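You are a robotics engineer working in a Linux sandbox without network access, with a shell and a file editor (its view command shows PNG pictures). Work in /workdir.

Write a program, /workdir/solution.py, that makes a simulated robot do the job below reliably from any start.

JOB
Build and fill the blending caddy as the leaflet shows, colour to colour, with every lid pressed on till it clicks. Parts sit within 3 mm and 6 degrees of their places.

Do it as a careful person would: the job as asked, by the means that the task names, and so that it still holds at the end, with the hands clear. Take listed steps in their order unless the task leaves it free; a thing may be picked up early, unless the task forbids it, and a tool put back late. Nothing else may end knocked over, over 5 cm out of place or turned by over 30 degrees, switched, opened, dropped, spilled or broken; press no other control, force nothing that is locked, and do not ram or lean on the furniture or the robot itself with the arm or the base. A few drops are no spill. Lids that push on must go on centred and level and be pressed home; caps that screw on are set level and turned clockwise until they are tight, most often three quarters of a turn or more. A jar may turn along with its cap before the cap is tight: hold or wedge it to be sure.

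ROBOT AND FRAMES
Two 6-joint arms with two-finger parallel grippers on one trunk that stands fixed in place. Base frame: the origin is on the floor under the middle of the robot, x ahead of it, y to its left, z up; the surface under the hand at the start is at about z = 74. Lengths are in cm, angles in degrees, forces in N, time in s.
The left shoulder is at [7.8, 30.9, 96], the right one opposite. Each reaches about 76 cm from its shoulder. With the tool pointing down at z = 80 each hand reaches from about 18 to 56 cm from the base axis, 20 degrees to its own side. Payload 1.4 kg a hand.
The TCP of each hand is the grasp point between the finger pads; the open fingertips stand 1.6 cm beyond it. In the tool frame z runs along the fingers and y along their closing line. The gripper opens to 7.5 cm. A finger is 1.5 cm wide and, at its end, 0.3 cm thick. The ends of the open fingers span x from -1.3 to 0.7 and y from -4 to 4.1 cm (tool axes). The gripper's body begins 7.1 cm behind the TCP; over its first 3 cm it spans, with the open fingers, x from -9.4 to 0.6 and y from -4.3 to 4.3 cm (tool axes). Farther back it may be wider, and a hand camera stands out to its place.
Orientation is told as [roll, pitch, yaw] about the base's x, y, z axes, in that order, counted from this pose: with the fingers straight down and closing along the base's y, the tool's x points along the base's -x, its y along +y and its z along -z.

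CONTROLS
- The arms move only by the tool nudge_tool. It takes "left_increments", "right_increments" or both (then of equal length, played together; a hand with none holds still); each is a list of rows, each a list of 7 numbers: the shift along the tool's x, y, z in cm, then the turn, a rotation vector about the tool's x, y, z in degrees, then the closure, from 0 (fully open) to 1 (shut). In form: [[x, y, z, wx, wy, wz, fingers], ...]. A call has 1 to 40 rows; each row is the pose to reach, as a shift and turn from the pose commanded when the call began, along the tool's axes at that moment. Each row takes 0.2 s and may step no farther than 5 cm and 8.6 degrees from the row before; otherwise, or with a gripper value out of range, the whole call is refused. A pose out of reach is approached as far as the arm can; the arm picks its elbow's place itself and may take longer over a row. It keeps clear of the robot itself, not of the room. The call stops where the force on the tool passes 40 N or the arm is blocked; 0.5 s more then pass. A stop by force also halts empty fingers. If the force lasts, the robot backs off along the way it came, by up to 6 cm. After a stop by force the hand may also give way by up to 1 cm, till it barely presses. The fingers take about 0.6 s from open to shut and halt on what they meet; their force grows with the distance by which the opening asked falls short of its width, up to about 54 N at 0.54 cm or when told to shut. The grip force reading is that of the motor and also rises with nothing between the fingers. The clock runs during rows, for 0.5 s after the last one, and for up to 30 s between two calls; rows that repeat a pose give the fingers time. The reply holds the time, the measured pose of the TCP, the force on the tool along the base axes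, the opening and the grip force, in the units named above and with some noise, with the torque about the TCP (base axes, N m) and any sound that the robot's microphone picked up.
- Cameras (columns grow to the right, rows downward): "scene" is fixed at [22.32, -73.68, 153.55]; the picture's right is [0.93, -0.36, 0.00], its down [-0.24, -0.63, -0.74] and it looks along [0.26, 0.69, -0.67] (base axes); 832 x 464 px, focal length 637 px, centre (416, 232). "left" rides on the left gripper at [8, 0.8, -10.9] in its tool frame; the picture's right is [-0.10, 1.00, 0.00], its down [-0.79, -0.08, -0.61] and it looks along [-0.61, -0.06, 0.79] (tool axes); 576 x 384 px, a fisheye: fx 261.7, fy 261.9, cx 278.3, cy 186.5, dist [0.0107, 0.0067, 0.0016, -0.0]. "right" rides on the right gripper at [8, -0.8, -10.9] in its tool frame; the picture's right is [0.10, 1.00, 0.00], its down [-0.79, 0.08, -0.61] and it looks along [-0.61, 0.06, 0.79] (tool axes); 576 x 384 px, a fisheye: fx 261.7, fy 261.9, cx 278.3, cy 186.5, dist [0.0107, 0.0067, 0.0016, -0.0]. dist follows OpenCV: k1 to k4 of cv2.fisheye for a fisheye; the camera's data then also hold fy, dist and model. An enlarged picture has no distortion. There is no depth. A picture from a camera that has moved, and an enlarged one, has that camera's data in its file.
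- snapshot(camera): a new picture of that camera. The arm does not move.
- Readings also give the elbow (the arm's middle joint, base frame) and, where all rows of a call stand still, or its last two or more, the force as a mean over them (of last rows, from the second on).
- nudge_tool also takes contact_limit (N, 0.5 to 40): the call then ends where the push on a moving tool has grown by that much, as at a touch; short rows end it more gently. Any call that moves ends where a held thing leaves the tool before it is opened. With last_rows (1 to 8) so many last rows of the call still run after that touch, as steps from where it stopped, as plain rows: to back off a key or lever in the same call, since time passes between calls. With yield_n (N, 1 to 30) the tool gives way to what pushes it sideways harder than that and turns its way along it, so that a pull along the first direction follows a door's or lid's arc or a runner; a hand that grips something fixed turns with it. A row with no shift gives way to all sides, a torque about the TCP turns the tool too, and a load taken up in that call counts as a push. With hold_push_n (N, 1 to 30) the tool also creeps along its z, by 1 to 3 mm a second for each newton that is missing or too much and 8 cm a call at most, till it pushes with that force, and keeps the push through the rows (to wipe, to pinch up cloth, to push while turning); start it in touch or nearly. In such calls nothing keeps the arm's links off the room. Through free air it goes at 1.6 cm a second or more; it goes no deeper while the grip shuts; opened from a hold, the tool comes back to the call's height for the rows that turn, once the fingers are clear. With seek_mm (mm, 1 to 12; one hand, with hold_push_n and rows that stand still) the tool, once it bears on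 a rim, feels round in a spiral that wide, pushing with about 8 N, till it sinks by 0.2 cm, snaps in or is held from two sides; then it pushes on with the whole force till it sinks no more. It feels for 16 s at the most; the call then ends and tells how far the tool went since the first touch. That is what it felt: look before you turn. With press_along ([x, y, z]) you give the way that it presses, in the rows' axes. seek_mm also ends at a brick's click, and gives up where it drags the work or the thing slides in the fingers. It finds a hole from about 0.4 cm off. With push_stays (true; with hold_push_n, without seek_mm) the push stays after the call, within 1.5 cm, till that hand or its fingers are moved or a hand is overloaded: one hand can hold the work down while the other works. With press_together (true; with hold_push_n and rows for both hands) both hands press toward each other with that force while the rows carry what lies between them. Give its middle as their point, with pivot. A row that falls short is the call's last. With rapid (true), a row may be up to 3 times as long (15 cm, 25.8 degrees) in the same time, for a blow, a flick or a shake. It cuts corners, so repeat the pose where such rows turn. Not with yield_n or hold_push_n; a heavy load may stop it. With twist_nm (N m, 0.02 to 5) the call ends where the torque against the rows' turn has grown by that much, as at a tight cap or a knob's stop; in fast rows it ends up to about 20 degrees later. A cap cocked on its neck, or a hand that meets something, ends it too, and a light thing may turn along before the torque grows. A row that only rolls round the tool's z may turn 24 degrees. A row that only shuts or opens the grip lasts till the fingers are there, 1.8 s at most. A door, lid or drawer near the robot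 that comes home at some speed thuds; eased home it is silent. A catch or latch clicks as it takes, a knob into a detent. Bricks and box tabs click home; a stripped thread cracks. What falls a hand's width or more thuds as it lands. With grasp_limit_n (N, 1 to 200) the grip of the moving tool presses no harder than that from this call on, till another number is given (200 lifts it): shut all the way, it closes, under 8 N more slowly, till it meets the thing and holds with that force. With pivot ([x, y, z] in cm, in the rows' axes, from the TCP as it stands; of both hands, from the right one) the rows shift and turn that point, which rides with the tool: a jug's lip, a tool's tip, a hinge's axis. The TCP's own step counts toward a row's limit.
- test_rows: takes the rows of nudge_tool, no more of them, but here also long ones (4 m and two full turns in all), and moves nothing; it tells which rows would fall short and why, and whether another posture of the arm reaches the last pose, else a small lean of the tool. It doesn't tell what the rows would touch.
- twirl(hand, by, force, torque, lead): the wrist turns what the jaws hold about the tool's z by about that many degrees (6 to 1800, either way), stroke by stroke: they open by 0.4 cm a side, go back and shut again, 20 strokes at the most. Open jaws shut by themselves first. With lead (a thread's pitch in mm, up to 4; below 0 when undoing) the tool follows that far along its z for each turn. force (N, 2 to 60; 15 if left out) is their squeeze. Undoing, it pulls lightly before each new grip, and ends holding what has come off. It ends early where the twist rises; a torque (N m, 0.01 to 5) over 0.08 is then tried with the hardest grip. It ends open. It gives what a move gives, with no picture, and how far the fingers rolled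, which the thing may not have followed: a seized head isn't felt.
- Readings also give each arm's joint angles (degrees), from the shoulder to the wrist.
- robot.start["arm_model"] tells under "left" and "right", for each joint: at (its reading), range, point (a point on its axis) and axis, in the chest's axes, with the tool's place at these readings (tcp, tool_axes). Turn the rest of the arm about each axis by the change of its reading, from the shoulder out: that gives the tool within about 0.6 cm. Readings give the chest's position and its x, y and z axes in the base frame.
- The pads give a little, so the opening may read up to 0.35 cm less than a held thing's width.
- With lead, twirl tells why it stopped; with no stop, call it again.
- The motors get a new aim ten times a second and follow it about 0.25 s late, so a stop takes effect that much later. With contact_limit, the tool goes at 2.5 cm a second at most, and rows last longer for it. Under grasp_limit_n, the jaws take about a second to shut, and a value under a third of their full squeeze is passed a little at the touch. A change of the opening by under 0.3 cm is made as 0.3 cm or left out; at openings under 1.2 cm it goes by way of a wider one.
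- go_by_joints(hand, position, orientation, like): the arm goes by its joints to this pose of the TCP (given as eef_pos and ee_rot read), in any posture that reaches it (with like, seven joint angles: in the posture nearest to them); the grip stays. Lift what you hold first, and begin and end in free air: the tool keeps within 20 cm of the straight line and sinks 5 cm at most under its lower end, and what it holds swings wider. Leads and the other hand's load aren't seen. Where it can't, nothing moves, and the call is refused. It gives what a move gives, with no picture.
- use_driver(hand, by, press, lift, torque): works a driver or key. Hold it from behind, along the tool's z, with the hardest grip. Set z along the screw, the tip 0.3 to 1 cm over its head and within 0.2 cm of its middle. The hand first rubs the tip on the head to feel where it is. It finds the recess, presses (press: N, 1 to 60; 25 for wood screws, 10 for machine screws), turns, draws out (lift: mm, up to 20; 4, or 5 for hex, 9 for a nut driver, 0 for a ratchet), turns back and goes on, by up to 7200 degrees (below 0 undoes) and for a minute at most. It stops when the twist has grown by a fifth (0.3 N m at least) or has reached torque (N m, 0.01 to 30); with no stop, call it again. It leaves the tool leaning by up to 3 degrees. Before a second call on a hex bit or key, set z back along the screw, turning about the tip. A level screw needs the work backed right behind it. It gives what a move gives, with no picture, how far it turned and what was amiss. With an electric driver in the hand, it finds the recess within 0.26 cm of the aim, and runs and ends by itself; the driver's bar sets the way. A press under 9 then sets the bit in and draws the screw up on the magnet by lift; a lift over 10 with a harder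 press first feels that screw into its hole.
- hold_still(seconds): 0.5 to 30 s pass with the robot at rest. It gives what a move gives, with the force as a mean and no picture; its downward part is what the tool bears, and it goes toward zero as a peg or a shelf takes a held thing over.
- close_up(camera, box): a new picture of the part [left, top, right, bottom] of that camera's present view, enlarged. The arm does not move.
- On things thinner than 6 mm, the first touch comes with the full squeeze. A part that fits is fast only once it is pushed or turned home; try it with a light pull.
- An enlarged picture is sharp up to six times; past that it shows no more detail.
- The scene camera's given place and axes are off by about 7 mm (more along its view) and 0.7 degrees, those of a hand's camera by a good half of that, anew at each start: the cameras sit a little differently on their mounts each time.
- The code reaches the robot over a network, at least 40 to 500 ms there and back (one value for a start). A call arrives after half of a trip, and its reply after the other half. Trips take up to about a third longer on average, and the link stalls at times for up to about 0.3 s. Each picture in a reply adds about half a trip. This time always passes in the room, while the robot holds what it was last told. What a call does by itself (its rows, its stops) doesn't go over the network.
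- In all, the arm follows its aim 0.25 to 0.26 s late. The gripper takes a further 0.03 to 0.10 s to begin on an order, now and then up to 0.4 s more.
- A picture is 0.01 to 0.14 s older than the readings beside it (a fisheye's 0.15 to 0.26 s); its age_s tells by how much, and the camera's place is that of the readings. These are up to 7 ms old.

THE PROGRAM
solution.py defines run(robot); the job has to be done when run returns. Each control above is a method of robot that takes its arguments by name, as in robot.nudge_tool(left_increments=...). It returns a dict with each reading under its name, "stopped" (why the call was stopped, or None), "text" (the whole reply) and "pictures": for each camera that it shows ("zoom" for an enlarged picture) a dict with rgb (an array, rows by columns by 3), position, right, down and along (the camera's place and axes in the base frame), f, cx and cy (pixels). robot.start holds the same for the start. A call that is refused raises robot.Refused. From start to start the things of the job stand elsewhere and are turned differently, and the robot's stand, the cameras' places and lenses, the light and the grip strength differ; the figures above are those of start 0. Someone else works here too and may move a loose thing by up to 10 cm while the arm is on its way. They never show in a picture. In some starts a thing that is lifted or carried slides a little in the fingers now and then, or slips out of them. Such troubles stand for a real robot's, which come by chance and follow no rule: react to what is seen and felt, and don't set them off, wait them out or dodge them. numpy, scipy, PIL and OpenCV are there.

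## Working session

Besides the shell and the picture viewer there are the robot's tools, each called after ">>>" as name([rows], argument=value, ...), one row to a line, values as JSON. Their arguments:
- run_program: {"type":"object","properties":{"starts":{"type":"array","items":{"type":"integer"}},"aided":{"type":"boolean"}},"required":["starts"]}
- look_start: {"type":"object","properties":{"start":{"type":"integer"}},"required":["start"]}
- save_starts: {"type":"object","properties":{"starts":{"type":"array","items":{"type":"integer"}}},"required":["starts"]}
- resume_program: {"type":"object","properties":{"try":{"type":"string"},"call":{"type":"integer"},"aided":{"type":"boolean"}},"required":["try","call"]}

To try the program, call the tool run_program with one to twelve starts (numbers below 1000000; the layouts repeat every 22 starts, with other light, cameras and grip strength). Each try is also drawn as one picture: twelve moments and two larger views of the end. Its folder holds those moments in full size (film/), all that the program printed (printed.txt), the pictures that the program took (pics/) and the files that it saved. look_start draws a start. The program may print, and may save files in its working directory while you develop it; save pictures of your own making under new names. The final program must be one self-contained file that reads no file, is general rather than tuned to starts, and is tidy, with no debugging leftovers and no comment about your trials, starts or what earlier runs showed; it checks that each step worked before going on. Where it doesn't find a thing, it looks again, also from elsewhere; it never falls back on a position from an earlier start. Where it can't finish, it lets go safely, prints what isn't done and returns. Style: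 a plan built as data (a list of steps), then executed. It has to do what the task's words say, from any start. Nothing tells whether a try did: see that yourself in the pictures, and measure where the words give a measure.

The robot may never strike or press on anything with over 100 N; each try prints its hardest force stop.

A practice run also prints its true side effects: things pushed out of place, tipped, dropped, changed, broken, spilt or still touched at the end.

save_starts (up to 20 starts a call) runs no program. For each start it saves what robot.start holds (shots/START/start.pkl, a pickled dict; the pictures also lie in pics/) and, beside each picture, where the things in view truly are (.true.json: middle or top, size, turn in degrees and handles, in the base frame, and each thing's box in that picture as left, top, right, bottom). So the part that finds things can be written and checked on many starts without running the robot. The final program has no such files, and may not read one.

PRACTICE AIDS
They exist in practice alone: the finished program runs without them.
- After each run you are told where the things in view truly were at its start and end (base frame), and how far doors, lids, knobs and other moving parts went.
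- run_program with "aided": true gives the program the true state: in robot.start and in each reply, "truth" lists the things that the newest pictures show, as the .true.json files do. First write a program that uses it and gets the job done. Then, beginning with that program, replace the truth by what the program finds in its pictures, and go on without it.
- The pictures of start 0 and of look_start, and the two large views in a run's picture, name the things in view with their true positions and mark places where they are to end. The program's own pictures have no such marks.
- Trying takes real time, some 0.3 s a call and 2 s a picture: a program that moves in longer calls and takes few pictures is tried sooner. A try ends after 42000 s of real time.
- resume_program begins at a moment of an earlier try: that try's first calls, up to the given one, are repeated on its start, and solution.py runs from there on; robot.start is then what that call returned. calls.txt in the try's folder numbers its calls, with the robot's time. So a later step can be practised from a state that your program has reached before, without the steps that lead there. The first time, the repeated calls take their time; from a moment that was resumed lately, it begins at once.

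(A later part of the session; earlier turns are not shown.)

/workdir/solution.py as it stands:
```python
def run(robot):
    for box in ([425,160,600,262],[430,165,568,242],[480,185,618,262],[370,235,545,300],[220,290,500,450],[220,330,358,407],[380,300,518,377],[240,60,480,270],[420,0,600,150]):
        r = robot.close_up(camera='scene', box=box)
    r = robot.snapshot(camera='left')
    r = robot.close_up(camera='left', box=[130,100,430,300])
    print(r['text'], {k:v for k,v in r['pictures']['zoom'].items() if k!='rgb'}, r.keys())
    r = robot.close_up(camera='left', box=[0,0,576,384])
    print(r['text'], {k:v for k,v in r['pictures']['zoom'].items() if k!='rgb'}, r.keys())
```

View /workdir/dev/t.png

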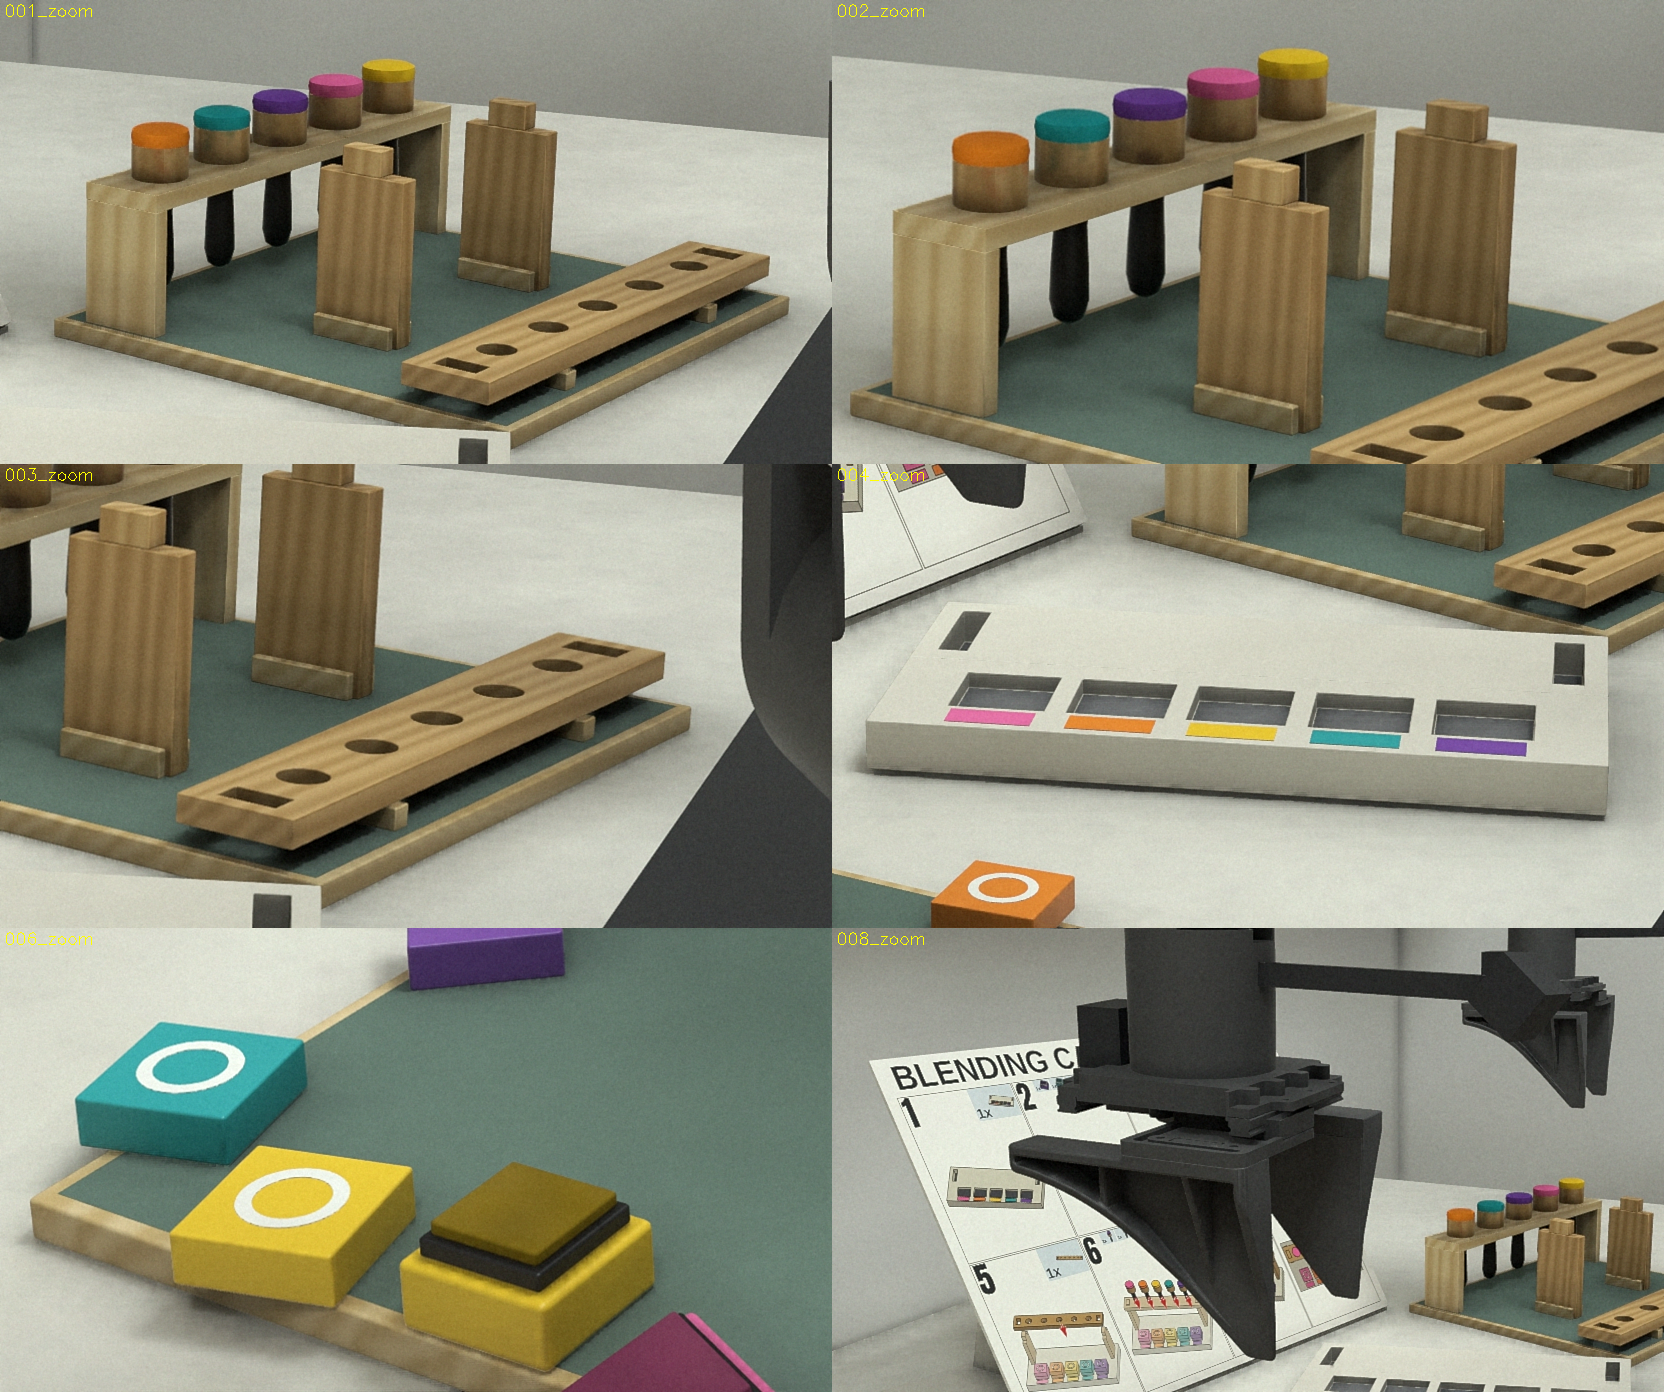

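View /workdir/dev/t2.png

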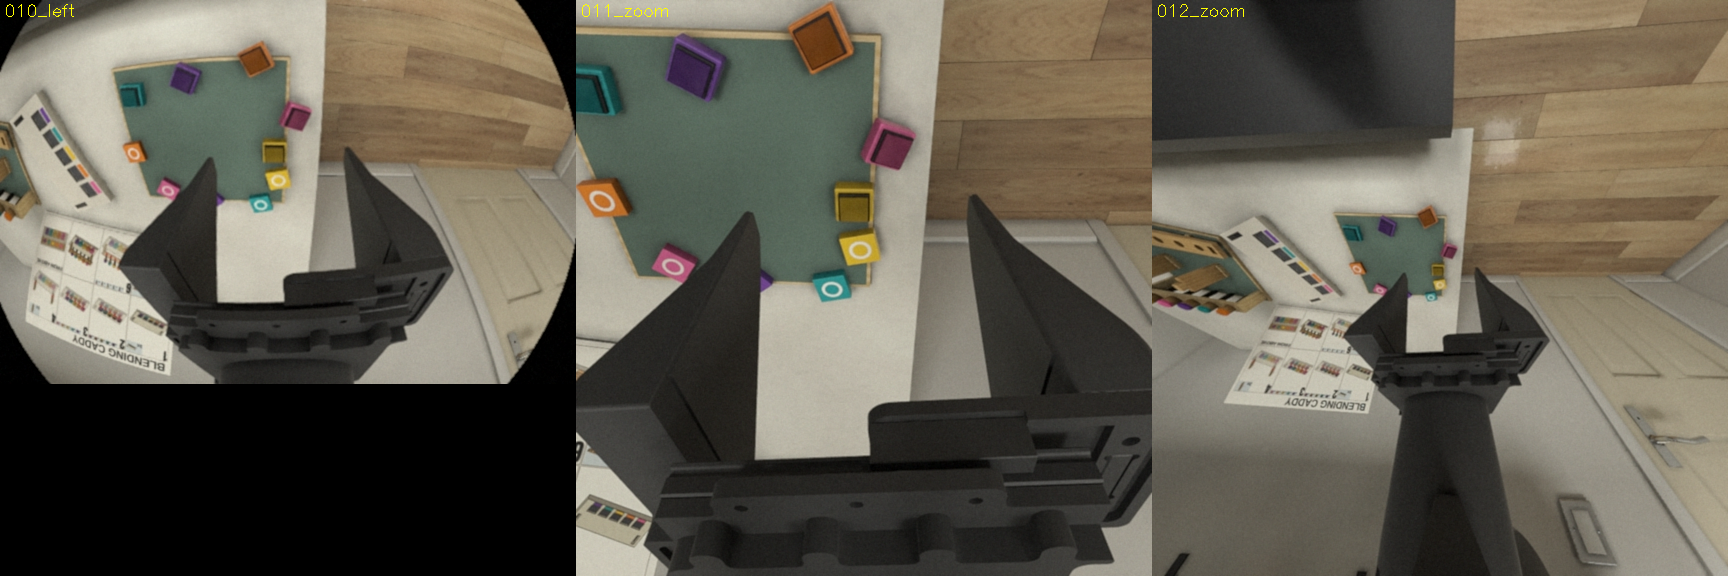

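```bash
cd /workdir; cat > dev/kin.py <<'EOF'
import numpy as np
from scipy.spatial.transform import Rotation as Rot
R0=np.diag([-1.,1,-1])
def rv(v): return Rot.from_rotvec(v).as_matrix()
def pose(R=None,p=(0,0,0)):
    T=np.eye(4); T[:3,3]=p
    if R is not None: T[:3,:3]=R
    return T
def from_rpy(p,rpy): return pose(Rot.from_euler('xyz',rpy,degrees=True).as_matrix()@R0,p)
def to_rpy(T): return Rot.from_matrix(T[:3,:3]@R0).as_euler('xyz',degrees=True)
IDX=[0,1,3,4,5,6]
class Kin:
    def __init__(s,m,chest=(0,0,96.)):
        s.q0=np.radians(np.array(m['at'])[IDX]); s.lim=np.radians(np.array(m['range'])[IDX])
        s.pt=np.array(m['point'])[IDX]+chest; a=np.array(m['axis'])[IDX]; s.ax=a/np.linalg.norm(a,axis=1)[:,None]
        U,_,V=np.linalg.svd(np.array(m['tool_axes']).T); s.T0=pose(U@V,np.array(m['tcp'])+chest)
    def fk(s,q,jac=False):
        T=np.eye(4); P=[];A=[]
        for i in range(6):
            P.append(T[:3,:3]@s.pt[i]+T[:3,3]); A.append(T[:3,:3]@s.ax[i])
            R=rv(s.ax[i]*(q[i]-s.q0[i])); T=T@pose(R,s.pt[i]-R@s.pt[i])
        T=T@s.T0
        if not jac: return T
        P=np.array(P);A=np.array(A)
        return T,np.vstack([np.cross(A,T[:3,3]-P).T,A.T]),P,A
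    def ik(s,T,q):
        q=np.array(q,float)
        for it in range(60):
            F,J,_,_=s.fk(q,True)
            e=np.r_[T[:3,3]-F[:3,3],Rot.from_matrix(T[:3,:3]@F[:3,:3].T).as_rotvec()]
            W=np.array([1,1,1,20,20,20.]); e=e*W; J=J*W[:,None]
            if np.linalg.norm(e)<1e-4: break
            d=np.linalg.solve(J.T@J+1e-1*np.eye(6),J.T@e); d*=min(1,0.3/np.abs(d).max())
            q=np.clip(q+d,s.lim[:,0],s.lim[:,1])
        return q,np.linalg.norm(e)
EOF
cat > dev/k1.py <<'EOF'
import pickle,sys; sys.path.insert(0,'dev')
from kin import *
np.set_printoptions(precision=3,suppress=True,linewidth=160)
for s in (0,5):
  d=pickle.load(open(f'shots/{s}/start.pkl','rb'))
  for h in ('left','right'):
    K=Kin(d['arm_model'][h])
    T,J,P,A=K.fk(np.radians([0,0,90,90,90,0]),True)
    print(h,'\n',np.c_[P,A],'\n',T)
    print(K.fk(np.radians(np.array(d[h+'_joint angles'])[IDX]))[:3,3],d[h+'_eef_pos'])
EOF
python3 dev/k1.py
```

```text
left 
 [[  6.     30.     91.91    0.      0.     -1.   ]
 [  8.004  29.995  96.     -0.      1.      0.   ]
 [  8.005  30.001 122.396  -0.      1.      0.   ]
 [ 32.502  29.996 128.399  -0.      1.     -0.   ]
 [ 36.449  30.007 120.994   1.      0.      0.   ]
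 [ 32.501  29.996 117.468  -0.      0.      1.   ]] 
 [[ -1.     -0.      0.     28.104]
 [ -0.      1.     -0.     30.   ]
 [ -0.     -0.     -1.    104.37 ]
 [  0.      0.      0.      1.   ]]
[27.97  43.057 96.159] [27.92, 43.03, 96.12]
right 
 [[  6.    -30.     91.91    0.      0.      1.   ]
 [  8.001 -29.998  96.     -0.      1.      0.   ]
 [  7.996 -29.997 122.398  -0.      1.      0.   ]
 [ 32.499 -29.994 128.396  -0.      1.      0.   ]
 [ 36.45  -29.995 121.     -1.     -0.      0.   ]
 [ 32.502 -30.001 117.466  -0.     -0.     -1.   ]] 
 [[ -1.      0.     -0.     28.105]
 [  0.      1.     -0.    -29.996]
 [  0.     -0.     -1.    104.365]
 [  0.      0.      0.      1.   ]]
[ 23.635 -48.69   98.17 ] [23.63, -48.69, 98.19]
left 
 [[  6.     30.     91.91    0.      0.     -1.   ]
 [  8.002  30.001  96.      0.      1.      0.   ]
 [  8.003  29.996 122.397   0.      1.      0.   ]
 [ 32.501  29.992 128.399   0.      1.      0.   ]
 [ 36.452  30.004 120.993   1.     -0.     -0.   ]
 [ 32.501  30.002 117.468   0.      0.      1.   ]] 
 [[ -1.     -0.     -0.     28.093]
 [ -0.      1.     -0.     29.999]
 [  0.     -0.     -1.    104.368]
 [  0.      0.      0.      1.   ]]
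[30.656 13.51  98.757] [30.64, 13.52, 98.75]
right 
 [[  6.    -30.     91.91    0.      0.      1.   ]
 [  8.001 -29.995  96.      0.      1.      0.   ]
 [  7.998 -29.999 122.396   0.      1.      0.   ]
 [ 32.501 -30.001 128.405   0.      1.      0.   ]
 [ 36.448 -29.996 121.001  -1.      0.      0.   ]
 [ 32.493 -30.003 117.475  -0.     -0.     -1.   ]] 
 [[ -1.      0.     -0.     28.093]
 [  0.      1.      0.    -29.994]
 [  0.      0.     -1.    104.368]
 [  0.      0.      0.      1.   ]]
[ 31.191 -11.95   96.215] [31.21, -11.98, 96.19]
```

```bash
cd /workdir; cat > dev/exp1.py <<'EOF'

import pickle, time, os
def run(robot):
    log=[]
    def rec(tag,r,cmd):
        r={k:v for k,v in r.items() if k not in('pictures',)}
        log.append((tag,r,cmd))
    print(os.getcwd())
    h='left'
    t0=time.time()
    r=robot.go_by_joints(hand=h,position=[40,20,88],orientation=[0,0,0]); print(r['text'],list(r.keys()),list(r.get('pictures',{}).keys()),time.time()-t0)
    C=from_rpy([40,20,88],[0,0,0]); rec('go',r,C)
    r=robot.hold_still(seconds=2); rec('hold',r,C)
    def nud(d,tag,n=1):
        nonlocal C
        t0=time.time()
        rows=[list(np.array(d,float)*(i+1)/n)+[0] for i in range(n)]
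        r=robot.nudge_tool(left_increments=rows)
        C=C@pose(rv(np.radians(d[3:])),d[:3]); rec(tag,r,C)
        return r,time.time()-t0
    r,dt=nud([0,0,0,0,0,0],'zero'); print(r['text'],list(r.get('pictures',{}).keys()),dt)
    for ax in range(3):
        for sg,n in ((1,8),(-1,14),(1,6)):
            for i in range(n):
                d=[0]*6; d[ax]=0.15*sg; nud(d,f'ax{ax}')
    print(robot.test_rows(left_increments=[[-20,0,0,0,0,0,0]])['text'])
    pickle.dump(log,open('log.pkl','wb'))
EOF
cat dev/kin.py dev/exp1.py > solution.py
```

```text
(no output)
```

>>> run_program(starts=[0], aided=true)

```text
start 0: the program ran to its end; ended at 105 s after 88 calls; force stops 0; side effects: none; picture: runs/005_start0/film.png
truly, at the start (base frame, cm): caddy base middle [52.0, 0.7, 75.0], turned -89.0 degrees; pink ink cube middle [50.4, 25.3, 75.9], turned 83.0 degrees; pink mini blender middle [56.5, -30.9, 80.0], turned -90.0 degrees; orange ink cube middle [41.2, 36.4, 75.9], turned 30.0 degrees; orange mini blender middle [56.5, -17.1, 80.0], turned -90.0 degrees; yellow ink cube middle [56.1, 32.3, 75.9], turned -114.0 degrees; yellow mini blender middle [56.5, -35.5, 80.0], turned -90.0 degrees; teal ink cube middle [37.5, 21.4, 75.9], turned -100.0 degrees; teal mini blender middle [56.5, -21.7, 80.0], turned -90.0 degrees; purple ink cube middle [47.5, 37.3, 75.9], turned 176.0 degrees; purple mini blender middle [56.5, -26.3, 80.0], turned -90.0 degrees; wooden upright middle [47.5, -20.3, 79.3], turned -90.0 degrees; wooden upright middle [47.5, -32.3, 79.3], turned -90.0 degrees; tool rail middle [39.2, -26.3, 76.2], turned -90.0 degrees; pink lid middle [52.8, 17.7, 75.4], turned 115.0 degrees; orange lid middle [43.3, 20.4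, 75.4], turned 145.0 degrees
truly, at the end (base frame, cm): caddy base middle [52.0, 0.7, 75.0], turned -89.0 degrees; pink ink cube middle [50.4, 25.3, 75.9], turned 83.0 degrees; pink mini blender middle [56.5, -30.9, 80.0], turned -90.0 degrees; orange ink cube middle [41.2, 36.4, 75.9], turned 30.0 degrees; orange mini blender middle [56.5, -17.1, 80.0], turned -90.0 degrees; yellow ink cube middle [56.1, 32.3, 75.9], turned -114.0 degrees; yellow mini blender middle [56.5, -35.5, 80.0], turned -90.0 degrees; teal ink cube middle [37.5, 21.4, 75.9], turned -100.0 degrees; teal mini blender middle [56.5, -21.7, 80.0], turned -90.0 degrees; purple ink cube middle [47.5, 37.3, 75.9], turned 176.0 degrees; purple mini blender middle [56.5, -26.3, 80.0], turned -90.0 degrees; wooden upright middle [47.5, -20.3, 79.3], turned -90.0 degrees; wooden upright middle [47.5, -32.3, 79.3], turned -90.0 degrees; tool rail middle [39.2, -26.3, 76.2], turned -90.0 degrees; pink lid middle [52.8, 17.7, 75.4], turned 115.0 degrees; orange lid middle [43.3, 20.4, 75.4], turned 145.0 degrees
/workdir/runs/005_start0
t: 1.6
left_eef_pos: [39.79, 20.27, 88.11]
left_ee_rot: [-0.2, 0.3, -1.7]
left_wrist_force: [-2.5, 1.0, -0.4]
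left_wrist_torque: [0.06, 0.03, -0.03]
left_finger_gap: 7.5
left_grasp_force: 0.0
left_joint angles: [14.3, 30.0, 0.0, 89.2, 60.9, 89.7, 12.6]
left_elbow: [20.71, 26.19, 118.89]
right_eef_pos: [23.61, -48.72, 98.19]
right_ee_rot: [-0.4, 0.0, -0.6]
right_wrist_force: [0.2, 0.2, -0.6]
right_wrist_torque: [-0.01, 0.02, 0.02]
right_finger_gap: 7.5
right_grasp_force: 0.0
right_joint angles: [-40.2, 3.5, 0.0, 100.6, 75.7, 90.3, -39.7]
right_elbow: [8.79, -32.3, 122.4]
chest position: [0.02, -0.02, 95.99]
chest axes: [[1.0, -0.0001, 0.0], [0.0001, 1.0, 0.0], [0.0, 0.0, 1.0]] ['stopped', 'text', 't', 'left_eef_pos', 'left_ee_rot', 'left_wrist_force', 'left_wrist_torque', 'left_finger_gap', 'left_grasp_force', 'left_joint angles', 'left_elbow', 'right_eef_pos', 'right_ee_rot', 'right_wrist_force', 'right_wrist_torque', 'right_finger_gap', 'right_grasp_force', 'right_joint angles', 'right_elbow', 'chest position', 'chest axes', 'truth', 'pictures'] [] 1.0538580417633057
t: 5.7
left_eef_pos: [39.94, 19.93, 88.13]
left_ee_rot: [-0.2, 0.0, -0.5]
left_wrist_force: [-1.0, 0.0, 0.2]
left_mean force: [-1.68, 0.51, -0.62]
left_wrist_torque: [-0.02, 0.0, 0.0]
left_finger_gap: 7.5
left_grasp_force: 0.1
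left_joint angles: [14.7, 30.2, 0.0, 88.8, 60.9, 89.8, 14.2]
left_elbow: [20.8, 26.1, 118.8]
right_eef_pos: [23.63, -48.7, 98.19]
right_ee_rot: [-0.4, 0.0, -0.5]
right_wrist_force: [-0.4, -0.4, -0.3]
right_mean force: [0.2, 0.07, -0.25]
right_wrist_torque: [0.01, -0.04, 0.0]
right_finger_gap: 7.5
right_grasp_force: 0.1
right_joint angles: [-40.2, 3.5, 0.0, 100.6, 75.7, 90.3, -39.7]
right_elbow: [8.79, -32.3, 122.4]
left joints allow a turn about the tool's z of: [140.0, -100.0]
chest position: [0.02, -0.01, 95.99]
chest axes: [[1.0, 0.0, 0.0], [0.0, 1.0, 0.0], [0.0, 0.0, 1.0]] [] 0.7481822967529297
left hand would fall short: row 1 (row 1: joint 4 at its end (1 is at the shoulder); short by 8.5 cm and 0.0 degrees; no clear posture reaches the last pose from here; it does with the tool turned by [0.0, -30.0, 0.0] degrees about the base axes)
```

```bash
cd /workdir; cat > dev/a1.py <<'EOF'
import pickle,sys; sys.path.insert(0,'dev')
from kin import *
np.set_printoptions(precision=2,suppress=True,linewidth=180)
d=pickle.load(open(f'shots/0/start.pkl','rb')); K=Kin(d['arm_model']['left'])
log=pickle.load(open('runs/005_start0/log.pkl','rb'))
for tag,r,C in log[:62]:
    q=np.array(r['left_joint angles'])[IDX]
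    qc,_=K.ik(C,np.radians(q))
    print(tag,r['t'],C[:3,3],np.array(r['left_eef_pos'])-C[:3,3],q-np.degrees(qc),r['left_wrist_force'])
EOF
python3 dev/a1.py
```

```text
go 1.6 [40. 20. 88.] [-0.21  0.27  0.11] [-0.3  -0.43  0.38  0.14 -0.31 -2.  ] [-2.5, 1.0, -0.4]
hold 4.5 [40. 20. 88.] [-0.06 -0.08  0.13] [ 0.1  -0.23 -0.02  0.14 -0.21 -0.4 ] [-1.8, 0.3, -0.6]
zero 5.7 [40. 20. 88.] [-0.06 -0.07  0.13] [ 0.1  -0.23 -0.02  0.14 -0.21 -0.4 ] [-1.0, 0.0, 0.2]
ax0 6.9 [39.85 20.   88.  ] [-0.01 -0.03  0.07] [ 0.04  0.08 -0.2   0.32 -0.21 -0.45] [2.1, 0.0, 0.5]
ax0 8.0 [39.7 20.  88. ] [-0.09 -0.02 -0.09] [-0.01  0.3  -0.18  0.29 -0.21 -0.51] [2.5, 0.4, 0.3]
ax0 9.2 [39.55 20.   88.  ] [-0.05 -0.04 -0.09] [ 0.03  0.41 -0.36  0.35 -0.21 -0.47] [3.4, -0.8, -0.7]
ax0 10.4 [39.4 20.  88. ] [-0.1  -0.01 -0.11] [ 0.08  0.42 -0.34  0.42 -0.21 -0.52] [2.4, -0.2, 0.5]
ax0 11.5 [39.25 20.   88.  ] [-0.15 -0.02 -0.13] [ 0.02  0.33 -0.11  0.38 -0.21 -0.48] [1.7, 0.1, 0.3]
ax0 12.7 [39.1 20.  88. ] [-0.14 -0.02 -0.14] [ 0.06  0.34 -0.19  0.35 -0.21 -0.43] [1.8, -0.6, 0.1]
ax0 13.9 [38.95 20.   88.  ] [-0.04 -0.06 -0.14] [ 0.01  0.55 -0.45  0.41 -0.21 -0.39] [2.7, -0.3, 0.0]
ax0 15.1 [38.8 20.  88. ] [-0.07  0.03 -0.14] [-0.05  0.45 -0.32  0.36 -0.21 -0.45] [1.9, 0.1, 0.7]
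ax0 16.2 [38.95 20.   88.  ] [-0.2   0.03 -0.14] [ 0.01  0.25  0.15  0.21 -0.21 -0.39] [0.8, 0.5, -0.5]
ax0 17.4 [39.1 20.  88. ] [-0.22 -0.02 -0.08] [ 0.06 -0.06  0.31  0.05 -0.21 -0.33] [-1.0, 0.9, -1.2]
ax0 18.6 [39.25 20.   88.  ] [-0.13 -0.07  0.06] [ 0.12 -0.27  0.29 -0.12 -0.21 -0.28] [-1.5, 0.8, 0.0]
ax0 19.8 [39.4 20.  88. ] [-0.04 -0.08  0.04] [ 0.08 -0.28  0.26 -0.18 -0.21 -0.22] [-2.0, -0.4, 0.0]
ax0 20.9 [39.55 20.   88.  ] [-0.07 -0.12 -0.01] [ 0.13 -0.29  0.44 -0.35 -0.21 -0.17] [-2.4, 0.8, 0.1]
ax0 22.1 [39.7 20.  88. ] [ 0.02 -0.16 -0.01] [ 0.19 -0.2   0.22 -0.41 -0.21 -0.11] [-2.5, 0.7, 0.4]
ax0 23.3 [39.85 20.   88.  ] [-0.07 -0.12  0.07] [ 0.14 -0.42  0.4  -0.38 -0.21 -0.05] [-1.1, 0.6, -0.5]
ax0 24.4 [40. 20. 88.] [-0.01 -0.2   0.04] [ 0.2  -0.33  0.38 -0.46 -0.21  0.  ] [-2.1, 0.4, 0.2]
ax0 25.6 [40.15 20.   88.  ] [ 0.07 -0.18  0.12] [ 0.15 -0.25  0.07 -0.23 -0.21  0.05] [-2.9, -0.6, 0.0]
ax0 26.8 [40.3 20.  88. ] [-0.03 -0.17  0.09] [ 0.21 -0.36  0.26 -0.31 -0.21  0.11] [-1.9, 0.4, -0.9]
ax0 28.0 [40.45 20.   88.  ] [-0.04 -0.18  0.05] [ 0.16 -0.38  0.46 -0.48 -0.21  0.16] [-1.8, 0.7, -0.1]
ax0 29.1 [40.6 20.  88. ] [ 0.05 -0.21  0.1 ] [ 0.21 -0.3   0.06 -0.26 -0.21  0.22] [-2.9, -0.6, -0.7]
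ax0 30.3 [40.75 20.   88.  ] [-0.02 -0.21  0.07] [ 0.27 -0.32  0.26 -0.35 -0.21  0.27] [-1.8, 1.2, 0.1]
ax0 31.5 [40.9 20.  88. ] [-0.05 -0.23  0.03] [ 0.22 -0.34  0.46 -0.53 -0.21  0.32] [-3.4, 0.4, -0.5]
ax0 32.7 [40.75 20.   88.  ] [ 0.08 -0.24  0.05] [ 0.17 -0.12 -0.04 -0.25 -0.21  0.27] [0.3, 0.7, -0.1]
ax0 33.8 [40.6 20.  88. ] [-0.02 -0.19 -0.11] [ 0.21  0.1   0.06 -0.16 -0.21  0.22] [2.2, -0.9, 0.5]
ax0 35.0 [40.45 20.   88.  ] [-0.06 -0.14 -0.13] [ 0.16  0.22 -0.04  0.02 -0.21  0.16] [3.0, -0.5, -1.0]
ax0 36.2 [40.3 20.  88. ] [-0.15 -0.09 -0.22] [ 0.11  0.44 -0.04  0.09 -0.21  0.11] [2.0, -0.4, 1.4]
ax0 37.4 [40.15 20.   88.  ] [-0.13 -0.08 -0.22] [ 0.15  0.35 -0.03  0.17 -0.21  0.05] [2.6, 0.0, -1.1]
ax0 38.5 [40. 20. 88.] [-0.11 -0.08 -0.16] [ 0.1   0.37 -0.12  0.24 -0.21  0.  ] [1.8, -0.6, 0.9]
ax1 39.7 [40.   20.15 88.  ] [-0.19 -0.13 -0.16] [ 0.21  0.25  0.06  0.19 -0.21  0.21] [2.1, -0.9, -0.3]
ax1 40.9 [40.  20.3 88. ] [-0.15 -0.19 -0.15] [ 0.22  0.33  0.03  0.13 -0.21  0.32] [1.5, -0.9, 0.2]
ax1 42.0 [40.   20.45 88.  ] [-0.13 -0.23 -0.16] [ 0.23  0.41 -0.09  0.18 -0.21  0.53] [1.5, -1.0, -0.5]
ax1 43.2 [40.  20.6 88. ] [-0.16 -0.23 -0.15] [ 0.24  0.29 -0.01  0.22 -0.11  0.64] [2.7, -0.3, 0.5]
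ax1 44.4 [40.   20.75 88.  ] [-0.15 -0.15 -0.17] [ 0.15  0.26  0.07  0.16 -0.11  0.55] [2.3, -1.0, -0.1]
ax1 45.5 [40.  20.9 88. ] [-0.13 -0.23 -0.18] [ 0.26  0.34 -0.04  0.2  -0.11  0.67] [0.8, -0.5, 0.2]
ax1 46.7 [40.   21.05 88.  ] [-0.14 -0.11 -0.15] [ 0.08  0.31  0.04  0.14 -0.11  0.58] [2.4, 0.2, -0.2]
ax1 47.9 [40.  21.2 88. ] [-0.12 -0.17 -0.14] [ 0.19  0.39 -0.07  0.18 -0.11  0.59] [0.7, -0.3, 0.0]
ax1 49.0 [40.   21.05 88.  ] [-0.13 -0.06 -0.14] [ 0.08  0.21  0.04  0.14 -0.11  0.38] [2.2, -1.8, -0.4]
ax1 50.2 [40.  20.9 88. ] [-0.18 -0.09 -0.13] [ 0.16  0.24  0.16  0.1  -0.11  0.17] [0.2, 0.4, -1.2]
ax1 51.4 [40.   20.75 88.  ] [-0.18 -0.02 -0.13] [ 0.05  0.16  0.17  0.06 -0.11 -0.05] [-0.9, 0.1, -0.3]
ax1 52.6 [40.  20.6 88. ] [-0.19  0.03 -0.15] [-0.06  0.09  0.29  0.02 -0.11 -0.26] [-0.5, 0.3, -0.4]
ax1 53.8 [40.   20.45 88.  ] [-0.17  0.03 -0.1 ] [ 0.03  0.01  0.31 -0.02 -0.11 -0.37] [-0.7, 0.3, -1.1]
ax1 54.9 [40.  20.3 88. ] [-0.05 -0.01  0.  ] [ 0.02 -0.07  0.03  0.03 -0.11 -0.48] [-2.4, 1.4, 0.6]
ax1 56.1 [40.   20.15 88.  ] [ 0.04 -0.07  0.09] [ 0.11 -0.15 -0.14 -0.01 -0.11 -0.49] [-2.1, 1.5, -0.2]
ax1 57.3 [40. 20. 88.] [ 0.03 -0.06  0.09] [ 0.1  -0.13 -0.02 -0.06 -0.11 -0.5 ] [-1.9, 0.1, -0.2]
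ax1 58.4 [40.   19.85 88.  ] [ 0.11 -0.08  0.08] [ 0.09 -0.01 -0.19 -0.1  -0.11 -0.41] [-2.5, 1.0, -0.3]
ax1 59.6 [40.  19.7 88. ] [ 0.12 -0.07  0.12] [ 0.08 -0.1  -0.16 -0.15 -0.11 -0.42] [-1.6, 1.1, -1.3]
ax1 60.8 [40.   19.55 88.  ] [ 0.09 -0.05  0.09] [ 0.07 -0.18 -0.03 -0.19 -0.11 -0.43] [0.0, 0.1, -0.7]
ax1 62.0 [40.  19.4 88. ] [ 0.03 -0.01  0.11] [ 0.06 -0.27  0.11 -0.24 -0.11 -0.43] [0.2, 0.5, -0.5]
ax1 63.1 [40.   19.25 88.  ] [ 0.03 -0.03  0.05] [-0.04 -0.16  0.14 -0.29 -0.11 -0.44] [-3.4, 1.4, -0.5]
ax1 64.3 [40.  19.1 88. ] [-0.01  0.01  0.  ] [-0.05 -0.24  0.28 -0.34 -0.11 -0.55] [-2.3, 0.3, -0.3]
ax1 65.5 [40.   19.25 88.  ] [ 0.01 -0.1   0.01] [ 0.16 -0.16  0.14 -0.29 -0.11 -0.34] [0.4, 0.0, 0.7]
ax1 66.7 [40.  19.4 88. ] [ 0.01 -0.11  0.01] [ 0.16 -0.07  0.01 -0.24 -0.11 -0.13] [0.7, 0.1, -0.2]
ax1 67.8 [40.   19.55 88.  ] [ 0.07 -0.22  0.  ] [ 0.27  0.02 -0.13 -0.19 -0.11  0.07] [0.0, 0.5, 1.0]
ax1 69.0 [40.  19.7 88. ] [ 0.03 -0.19 -0.04] [ 0.18  0.1  -0.06 -0.15 -0.11  0.28] [1.7, -0.4, 0.4]
ax1 70.2 [40.   19.85 88.  ] [ 0.06 -0.2  -0.03] [ 0.19  0.19 -0.19 -0.1  -0.11  0.49] [1.1, -0.6, 0.4]
ax1 71.3 [40. 20. 88.] [-0.07 -0.25 -0.09] [ 0.3   0.17 -0.02 -0.06 -0.11  0.7 ] [2.4, 0.8, 0.0]
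ax2 72.5 [40.   20.   87.85] [-0.06 -0.22  0.04] [ 0.2   0.08 -0.23  0.25 -0.11  0.6 ] [1.2, -0.6, 0.7]
ax2 73.7 [40.  20.  87.7] [-0.09 -0.17  0.11] [ 0.2   0.09 -0.24  0.45 -0.11  0.6 ] [0.6, -0.2, 0.4]
ax2 74.8 [40.   20.   87.55] [-0.15 -0.19  0.11] [ 0.2  -0.11 -0.15  0.45 -0.11  0.6 ] [1.4, -0.2, 1.8]
```

```bash
cd /workdir; cat > dev/k2.py <<'EOF'
import pickle,sys; sys.path.insert(0,'dev')
from kin import *
np.set_printoptions(precision=1,suppress=True,linewidth=160)
d=pickle.load(open(f'shots/0/start.pkl','rb'))
K=Kin(d['arm_model']['left'])
print('max reach from axis; rows tilt outward, cols tool yaw')
for z in (77,84,92):
  print('z',z)
  for tilt in (-30,-15,0,10,20,30,40):
    row=[]
    for yaw in (0,45,90,110):
        q=np.radians([0,30,90,60,90,0]); best=None; lo=None
        for r in np.arange(10,75,1.):
            T=pose(rv([0,-np.radians(tilt),0])@rv([0,0,np.radians(yaw)])@R0,[6+r,30,z])
            q2,e=K.ik(T,q)
            if e<0.01:
                q=q2; best=(r,np.degrees(q)); lo=lo or r
        row.append((lo,best[0]))
        if yaw==0: qq=best[1]
    print(tilt,[(int(a),int(b)) for a,b in row],qq)
EOF
python3 dev/k2.py
cat > dev/lay.py <<'EOF'
import json,numpy as np,cv2
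ims=[]
for s in range(20):
    T={}
    for c in ('scene','left','right'):
        for t in json.load(open(f'shots/{s}/pics/000_{c}.true.json'))['things']: T[(t['name'],tuple(t['centre']))]=t
    im=np.full((300,420,3),255,np.uint8)
    P=lambda x,y:(int(210-y*3.8),int(300-x*3.8))
    for y in (30,-30):
        cv2.circle(im,P(6,y),int(48*3.8),(200,200,200),1); cv2.circle(im,P(6,y),int(58*3.8),(200,200,255),1)
    for t in T.values():
        a=np.radians(t['yaw']); R=np.array([[np.cos(a),-np.sin(a)],[np.sin(a),np.cos(a)]])
        c=np.array(t['centre'][:2]); pts=[P(*(c+R@(np.array(k)*t['size'][:2])/2)) for k in ((1,1),(1,-1),(-1,-1),(-1,1))]
        cv2.polylines(im,[np.array(pts)],True,(0,0,0) if t['tilt']<3 else (0,0,255),1)
        if 'base' in t['name']:
            for k in range(-2,3): cv2.circle(im,P(*(c+R@[4.2*k,-2.6])),4,(255,0,0),-1)
        if t['tilt']>=3 or (('cube' in t['name'] or 'lid' in t['name']) and abs(t['foot_top_z'][0]-74.9)>0.05): print(s,t['name'],t['centre'],t['tilt'],t['foot_top_z'])
    cv2.putText(im,str(s),(5,25),0,0.8,(0,0,255),2); cv2.rectangle(im,(0,0),(419,299),(0,0,0),1); ims.append(im[30:240])
cv2.imwrite('dev/t.png',np.vstack([np.hstack(ims[i:i+4]) for i in range(0,20,4)]))
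EOF
python3 dev/lay.py
```

```text
max reach from axis; rows tilt outward, cols tool yaw
z 77
-30 [(10, 35), (10, 36), (10, 38), (10, 39)] [ 0.  72.  51.7 86.4 90.   0. ]
-15 [(10, 42), (10, 43), (10, 46), (10, 47)] [ 0.  75.1 37.  82.8 90.   0. ]
0 [(10, 48), (10, 50), (10, 53), (10, 54)] [ 0.  73.4 36.1 70.5 90.   0. ]
10 [(10, 53), (10, 54), (13, 57), (14, 58)] [ 0.  79.3 23.2 67.5 90.   0. ]
20 [(13, 57), (14, 58), (17, 61), (19, 63)] [ 0.  76.9 29.  54.2 90.   0. ]
30 [(18, 61), (19, 62), (22, 65), (23, 66)] [ 0.  76.5 32.2 41.3 90.   0. ]
40 [(23, 65), (24, 66), (26, 68), (27, 70)] [ 0.  78.6 32.  29.4 90.   0. ]
z 84
-30 [(10, 32), (10, 32), (10, 34), (10, 34)] [ 0.  56.2 66.3 87.5 90.   0. ]
-15 [(10, 40), (10, 41), (10, 43), (10, 45)] [ 0.  62.2 46.7 86.1 90.   0. ]
0 [(10, 47), (10, 48), (10, 51), (10, 53)] [ 0.  66.6 33.7 79.7 90.   0. ]
10 [(10, 51), (10, 53), (10, 56), (10, 57)] [ 0.  65.2 35.4 69.4 90.   0. ]
20 [(10, 56), (10, 57), (10, 60), (10, 62)] [ 0.  70.7 25.4 63.9 90.   0. ]
30 [(10, 60), (10, 61), (10, 64), (10, 66)] [ 0.  68.8 31.6 49.6 90.   0. ]
40 [(12, 64), (10, 65), (10, 68), (25, 69)] [ 0.  69.3 34.6 36.1 90.   0. ]
z 92
-30 [(10, 23), (10, 23), (10, 23), (10, 22)] [ 0.  29.6 93.6 86.9 90.   0. ]
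-15 [(10, 34), (10, 35), (10, 37), (10, 38)] [ 0. 41. 67. 87. 90.  0.]
0 [(10, 44), (10, 45), (10, 48), (10, 49)] [ 0.  55.1 37.3 87.5 90.   0. ]
10 [(10, 49), (10, 50), (10, 53), (10, 55)] [ 0.  61.3 24.6 84.1 90.   0. ]
20 [(10, 53), (10, 54), (10, 58), (10, 59)] [ 0.  58.4 31.1 70.5 90.   0. ]
30 [(10, 58), (10, 59), (10, 62), (10, 64)] [ 0.  63.6 23.5 63.  90.   0. ]
40 [(10, 62), (10, 63), (10, 66), (11, 68)] [ 0.  61.  32.6 46.4 90.   0. ]
2 pink ink cube [34.9, 21.9, 75.5] 20 [74.0, 77.1]
3 pink lid [35.8, 31.7, 75.4] 24 [74.0, 76.8]
4 purple ink cube [34.5, 23.9, 75.5] 17 [74.0, 77.0]
4 orange lid [37.0, 38.0, 75.1] 16 [74.0, 76.3]
5 pink lid [50.3, 31.6, 75.4] 22 [74.0, 76.7]
6 orange ink cube [30.1, 49.5, 75.7] 19 [74.0, 77.4]
6 teal ink cube [55.9, 35.6, 75.7] 19 [74.0, 77.4]
6 orange lid [31.5, 27.4, 75.1] 16 [74.0, 76.2]
7 pink ink cube [53.3, 48.5, 75.8] 21 [73.9, 77.6]
7 teal ink cube [30.9, 22.8, 75.8] 21 [73.9, 77.6]
7 purple ink cube [28.0, 39.0, 75.0] 0 [74.0, 76.1]
8 pink ink cube [34.7, 43.4, 75.7] 19 [74.0, 77.4]
9 yellow ink cube [60.2, 23.0, 75.5] 20 [74.0, 77.1]
9 orange lid [59.7, 29.9, 75.2] 24 [74.0, 76.4]
10 purple ink cube [30.1, 35.2, 75.0] 0 [74.0, 76.1]
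11 orange lid [30.3, 51.8, 75.2] 17 [74.0, 76.4]
12 teal ink cube [31.7, 12.0, 75.6] 16 [74.0, 77.2]
13 orange ink cube [23.9, 47.1, 75.6] 16 [74.0, 77.2]
13 orange lid [40.0, 52.5, 75.3] 24 [74.0, 76.6]
14 orange ink cube [28.5, 42.7, 75.0] 0 [74.0, 76.1]
15 purple ink cube [29.1, 42.5, 75.6] 16 [74.0, 77.3]
16 orange ink cube [36.2, 40.1, 75.7] 18 [74.0, 77.4]
17 orange ink cube [33.6, 41.5, 75.0] 0 [74.0, 76.1]
17 yellow ink cube [61.1, 37.2, 75.7] 18 [74.0, 77.3]
17 orange lid [36.3, 48.2, 75.1] 21 [74.0, 76.2]
18 teal ink cube [35.0, 28.5, 75.6] 24 [74.0, 77.2]
18 pink lid [60.7, 29.1, 75.1] 17 [74.0, 76.3]
19 orange ink cube [22.8, 33.0, 75.0] 0 [74.0, 76.1]
19 yellow ink cube [51.2, 35.0, 75.6] 20 [74.0, 77.2]
```

View /workdir/dev/t.png

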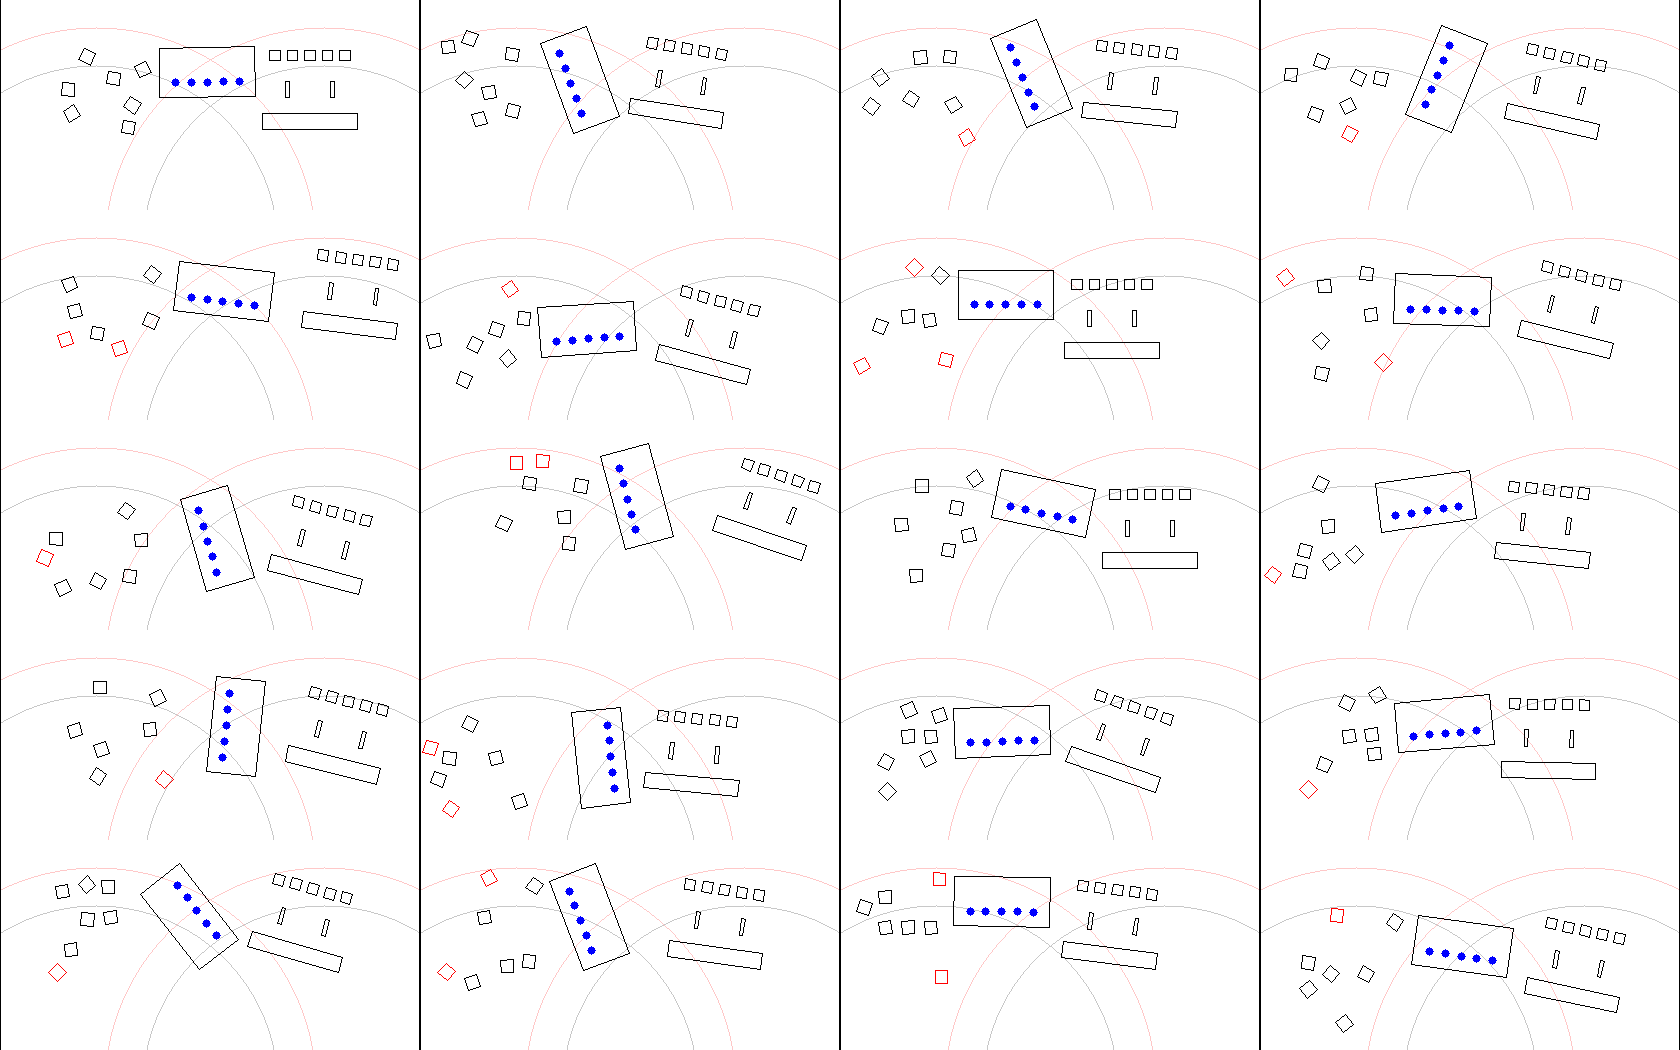

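```bash
cd /workdir; cat > dev/exp2.py <<'EOF'

import pickle, time, os
def run(robot):
    log=[]
    K={h:Kin(robot.start['arm_model'][h]) for h in('left','right')}
    base=[t for t in robot.start['truth'] if t['name']=='caddy base'][0]
    B=pose(rv([0,0,np.radians(base['yaw'])]),base['centre'])
    rng=np.random.default_rng(0)
    home={h:(robot.start[h+'_eef_pos'],robot.start[h+'_ee_rot']) for h in K}
    for h in ('right','left'):
        sh=np.array([6,30 if h=='left' else -30]); n=0
        while n<24:
            yaw=rng.uniform(-100,100); p=B[:3,3]+[rng.uniform(-7,7),rng.uniform(-9,9),rng.uniform(5,14)]
            a=np.arctan2(*(p[:2]-sh)[::-1]); tilt=np.radians(rng.uniform(-5,25))
            if h=='right': p[2]=max(p[2],87)
            T=pose(rv(np.array([np.sin(a),-np.cos(a),0])*tilt)@rv([0,0,a+np.radians(yaw)])@R0,p)
            q,e=K[h].ik(T,np.radians([0,40,70,60,90,0]))
            if e>0.01 or np.min(np.r_[q-K[h].lim[:,0],K[h].lim[:,1]-q])<0.05 or q[2]<0.5: continue
            try: r=robot.go_by_joints(hand=h,position=list(p),orientation=list(to_rpy(T)))
            except robot.Refused as ex: print('refused',ex); continue
            r=robot.hold_still(seconds=1.0)
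            t0=time.time()
            z=robot.close_up(camera=h,box=[110,20,450,300])
            print(n,time.time()-t0,r['stopped'])
            log.append((h,T,{k:v for k,v in r.items() if k!='pictures'},z['pictures']['zoom'])); n+=1
        robot.go_by_joints(hand=h,position=list(p+[-5,0,8]),orientation=list(to_rpy(T)))
        robot.go_by_joints(hand=h,position=home[h][0],orientation=home[h][1])
    pickle.dump(log,open('log.pkl','wb'))
    p=(B@[0,-2.6,1,1])[:3]
    robot.go_by_joints(hand='left',position=list(p+[0,0,5]),orientation=[0,0,-90])
    robot.nudge_tool(left_increments=[[0,0,0,0,0,0,1]]*3)
    r=robot.nudge_tool(left_increments=[[0,0,0.3*i,0,0,0,1] for i in range(1,20)],contact_limit=6); print(r['text'])
    robot.snapshot(camera='left')
    r=robot.nudge_tool(left_increments=[[0,0,-0.2,0,0,0,1]]*2); print(r['left_eef_pos'],r['left_wrist_force'])
    for k in range(4):
        r=robot.nudge_tool(left_increments=[[0,-0.5*i,0,0,0,0,1] for i in range(1,7)]); print(r['left_eef_pos'],r['left_wrist_force'],r['stopped'])
    r=robot.nudge_tool(left_increments=[[0,0,-2*i,0,0,0,1] for i in range(1,5)])
    robot.snapshot(camera='scene')
EOF
cat dev/kin.py dev/exp2.py > solution.py
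```

```text
(no output)
```

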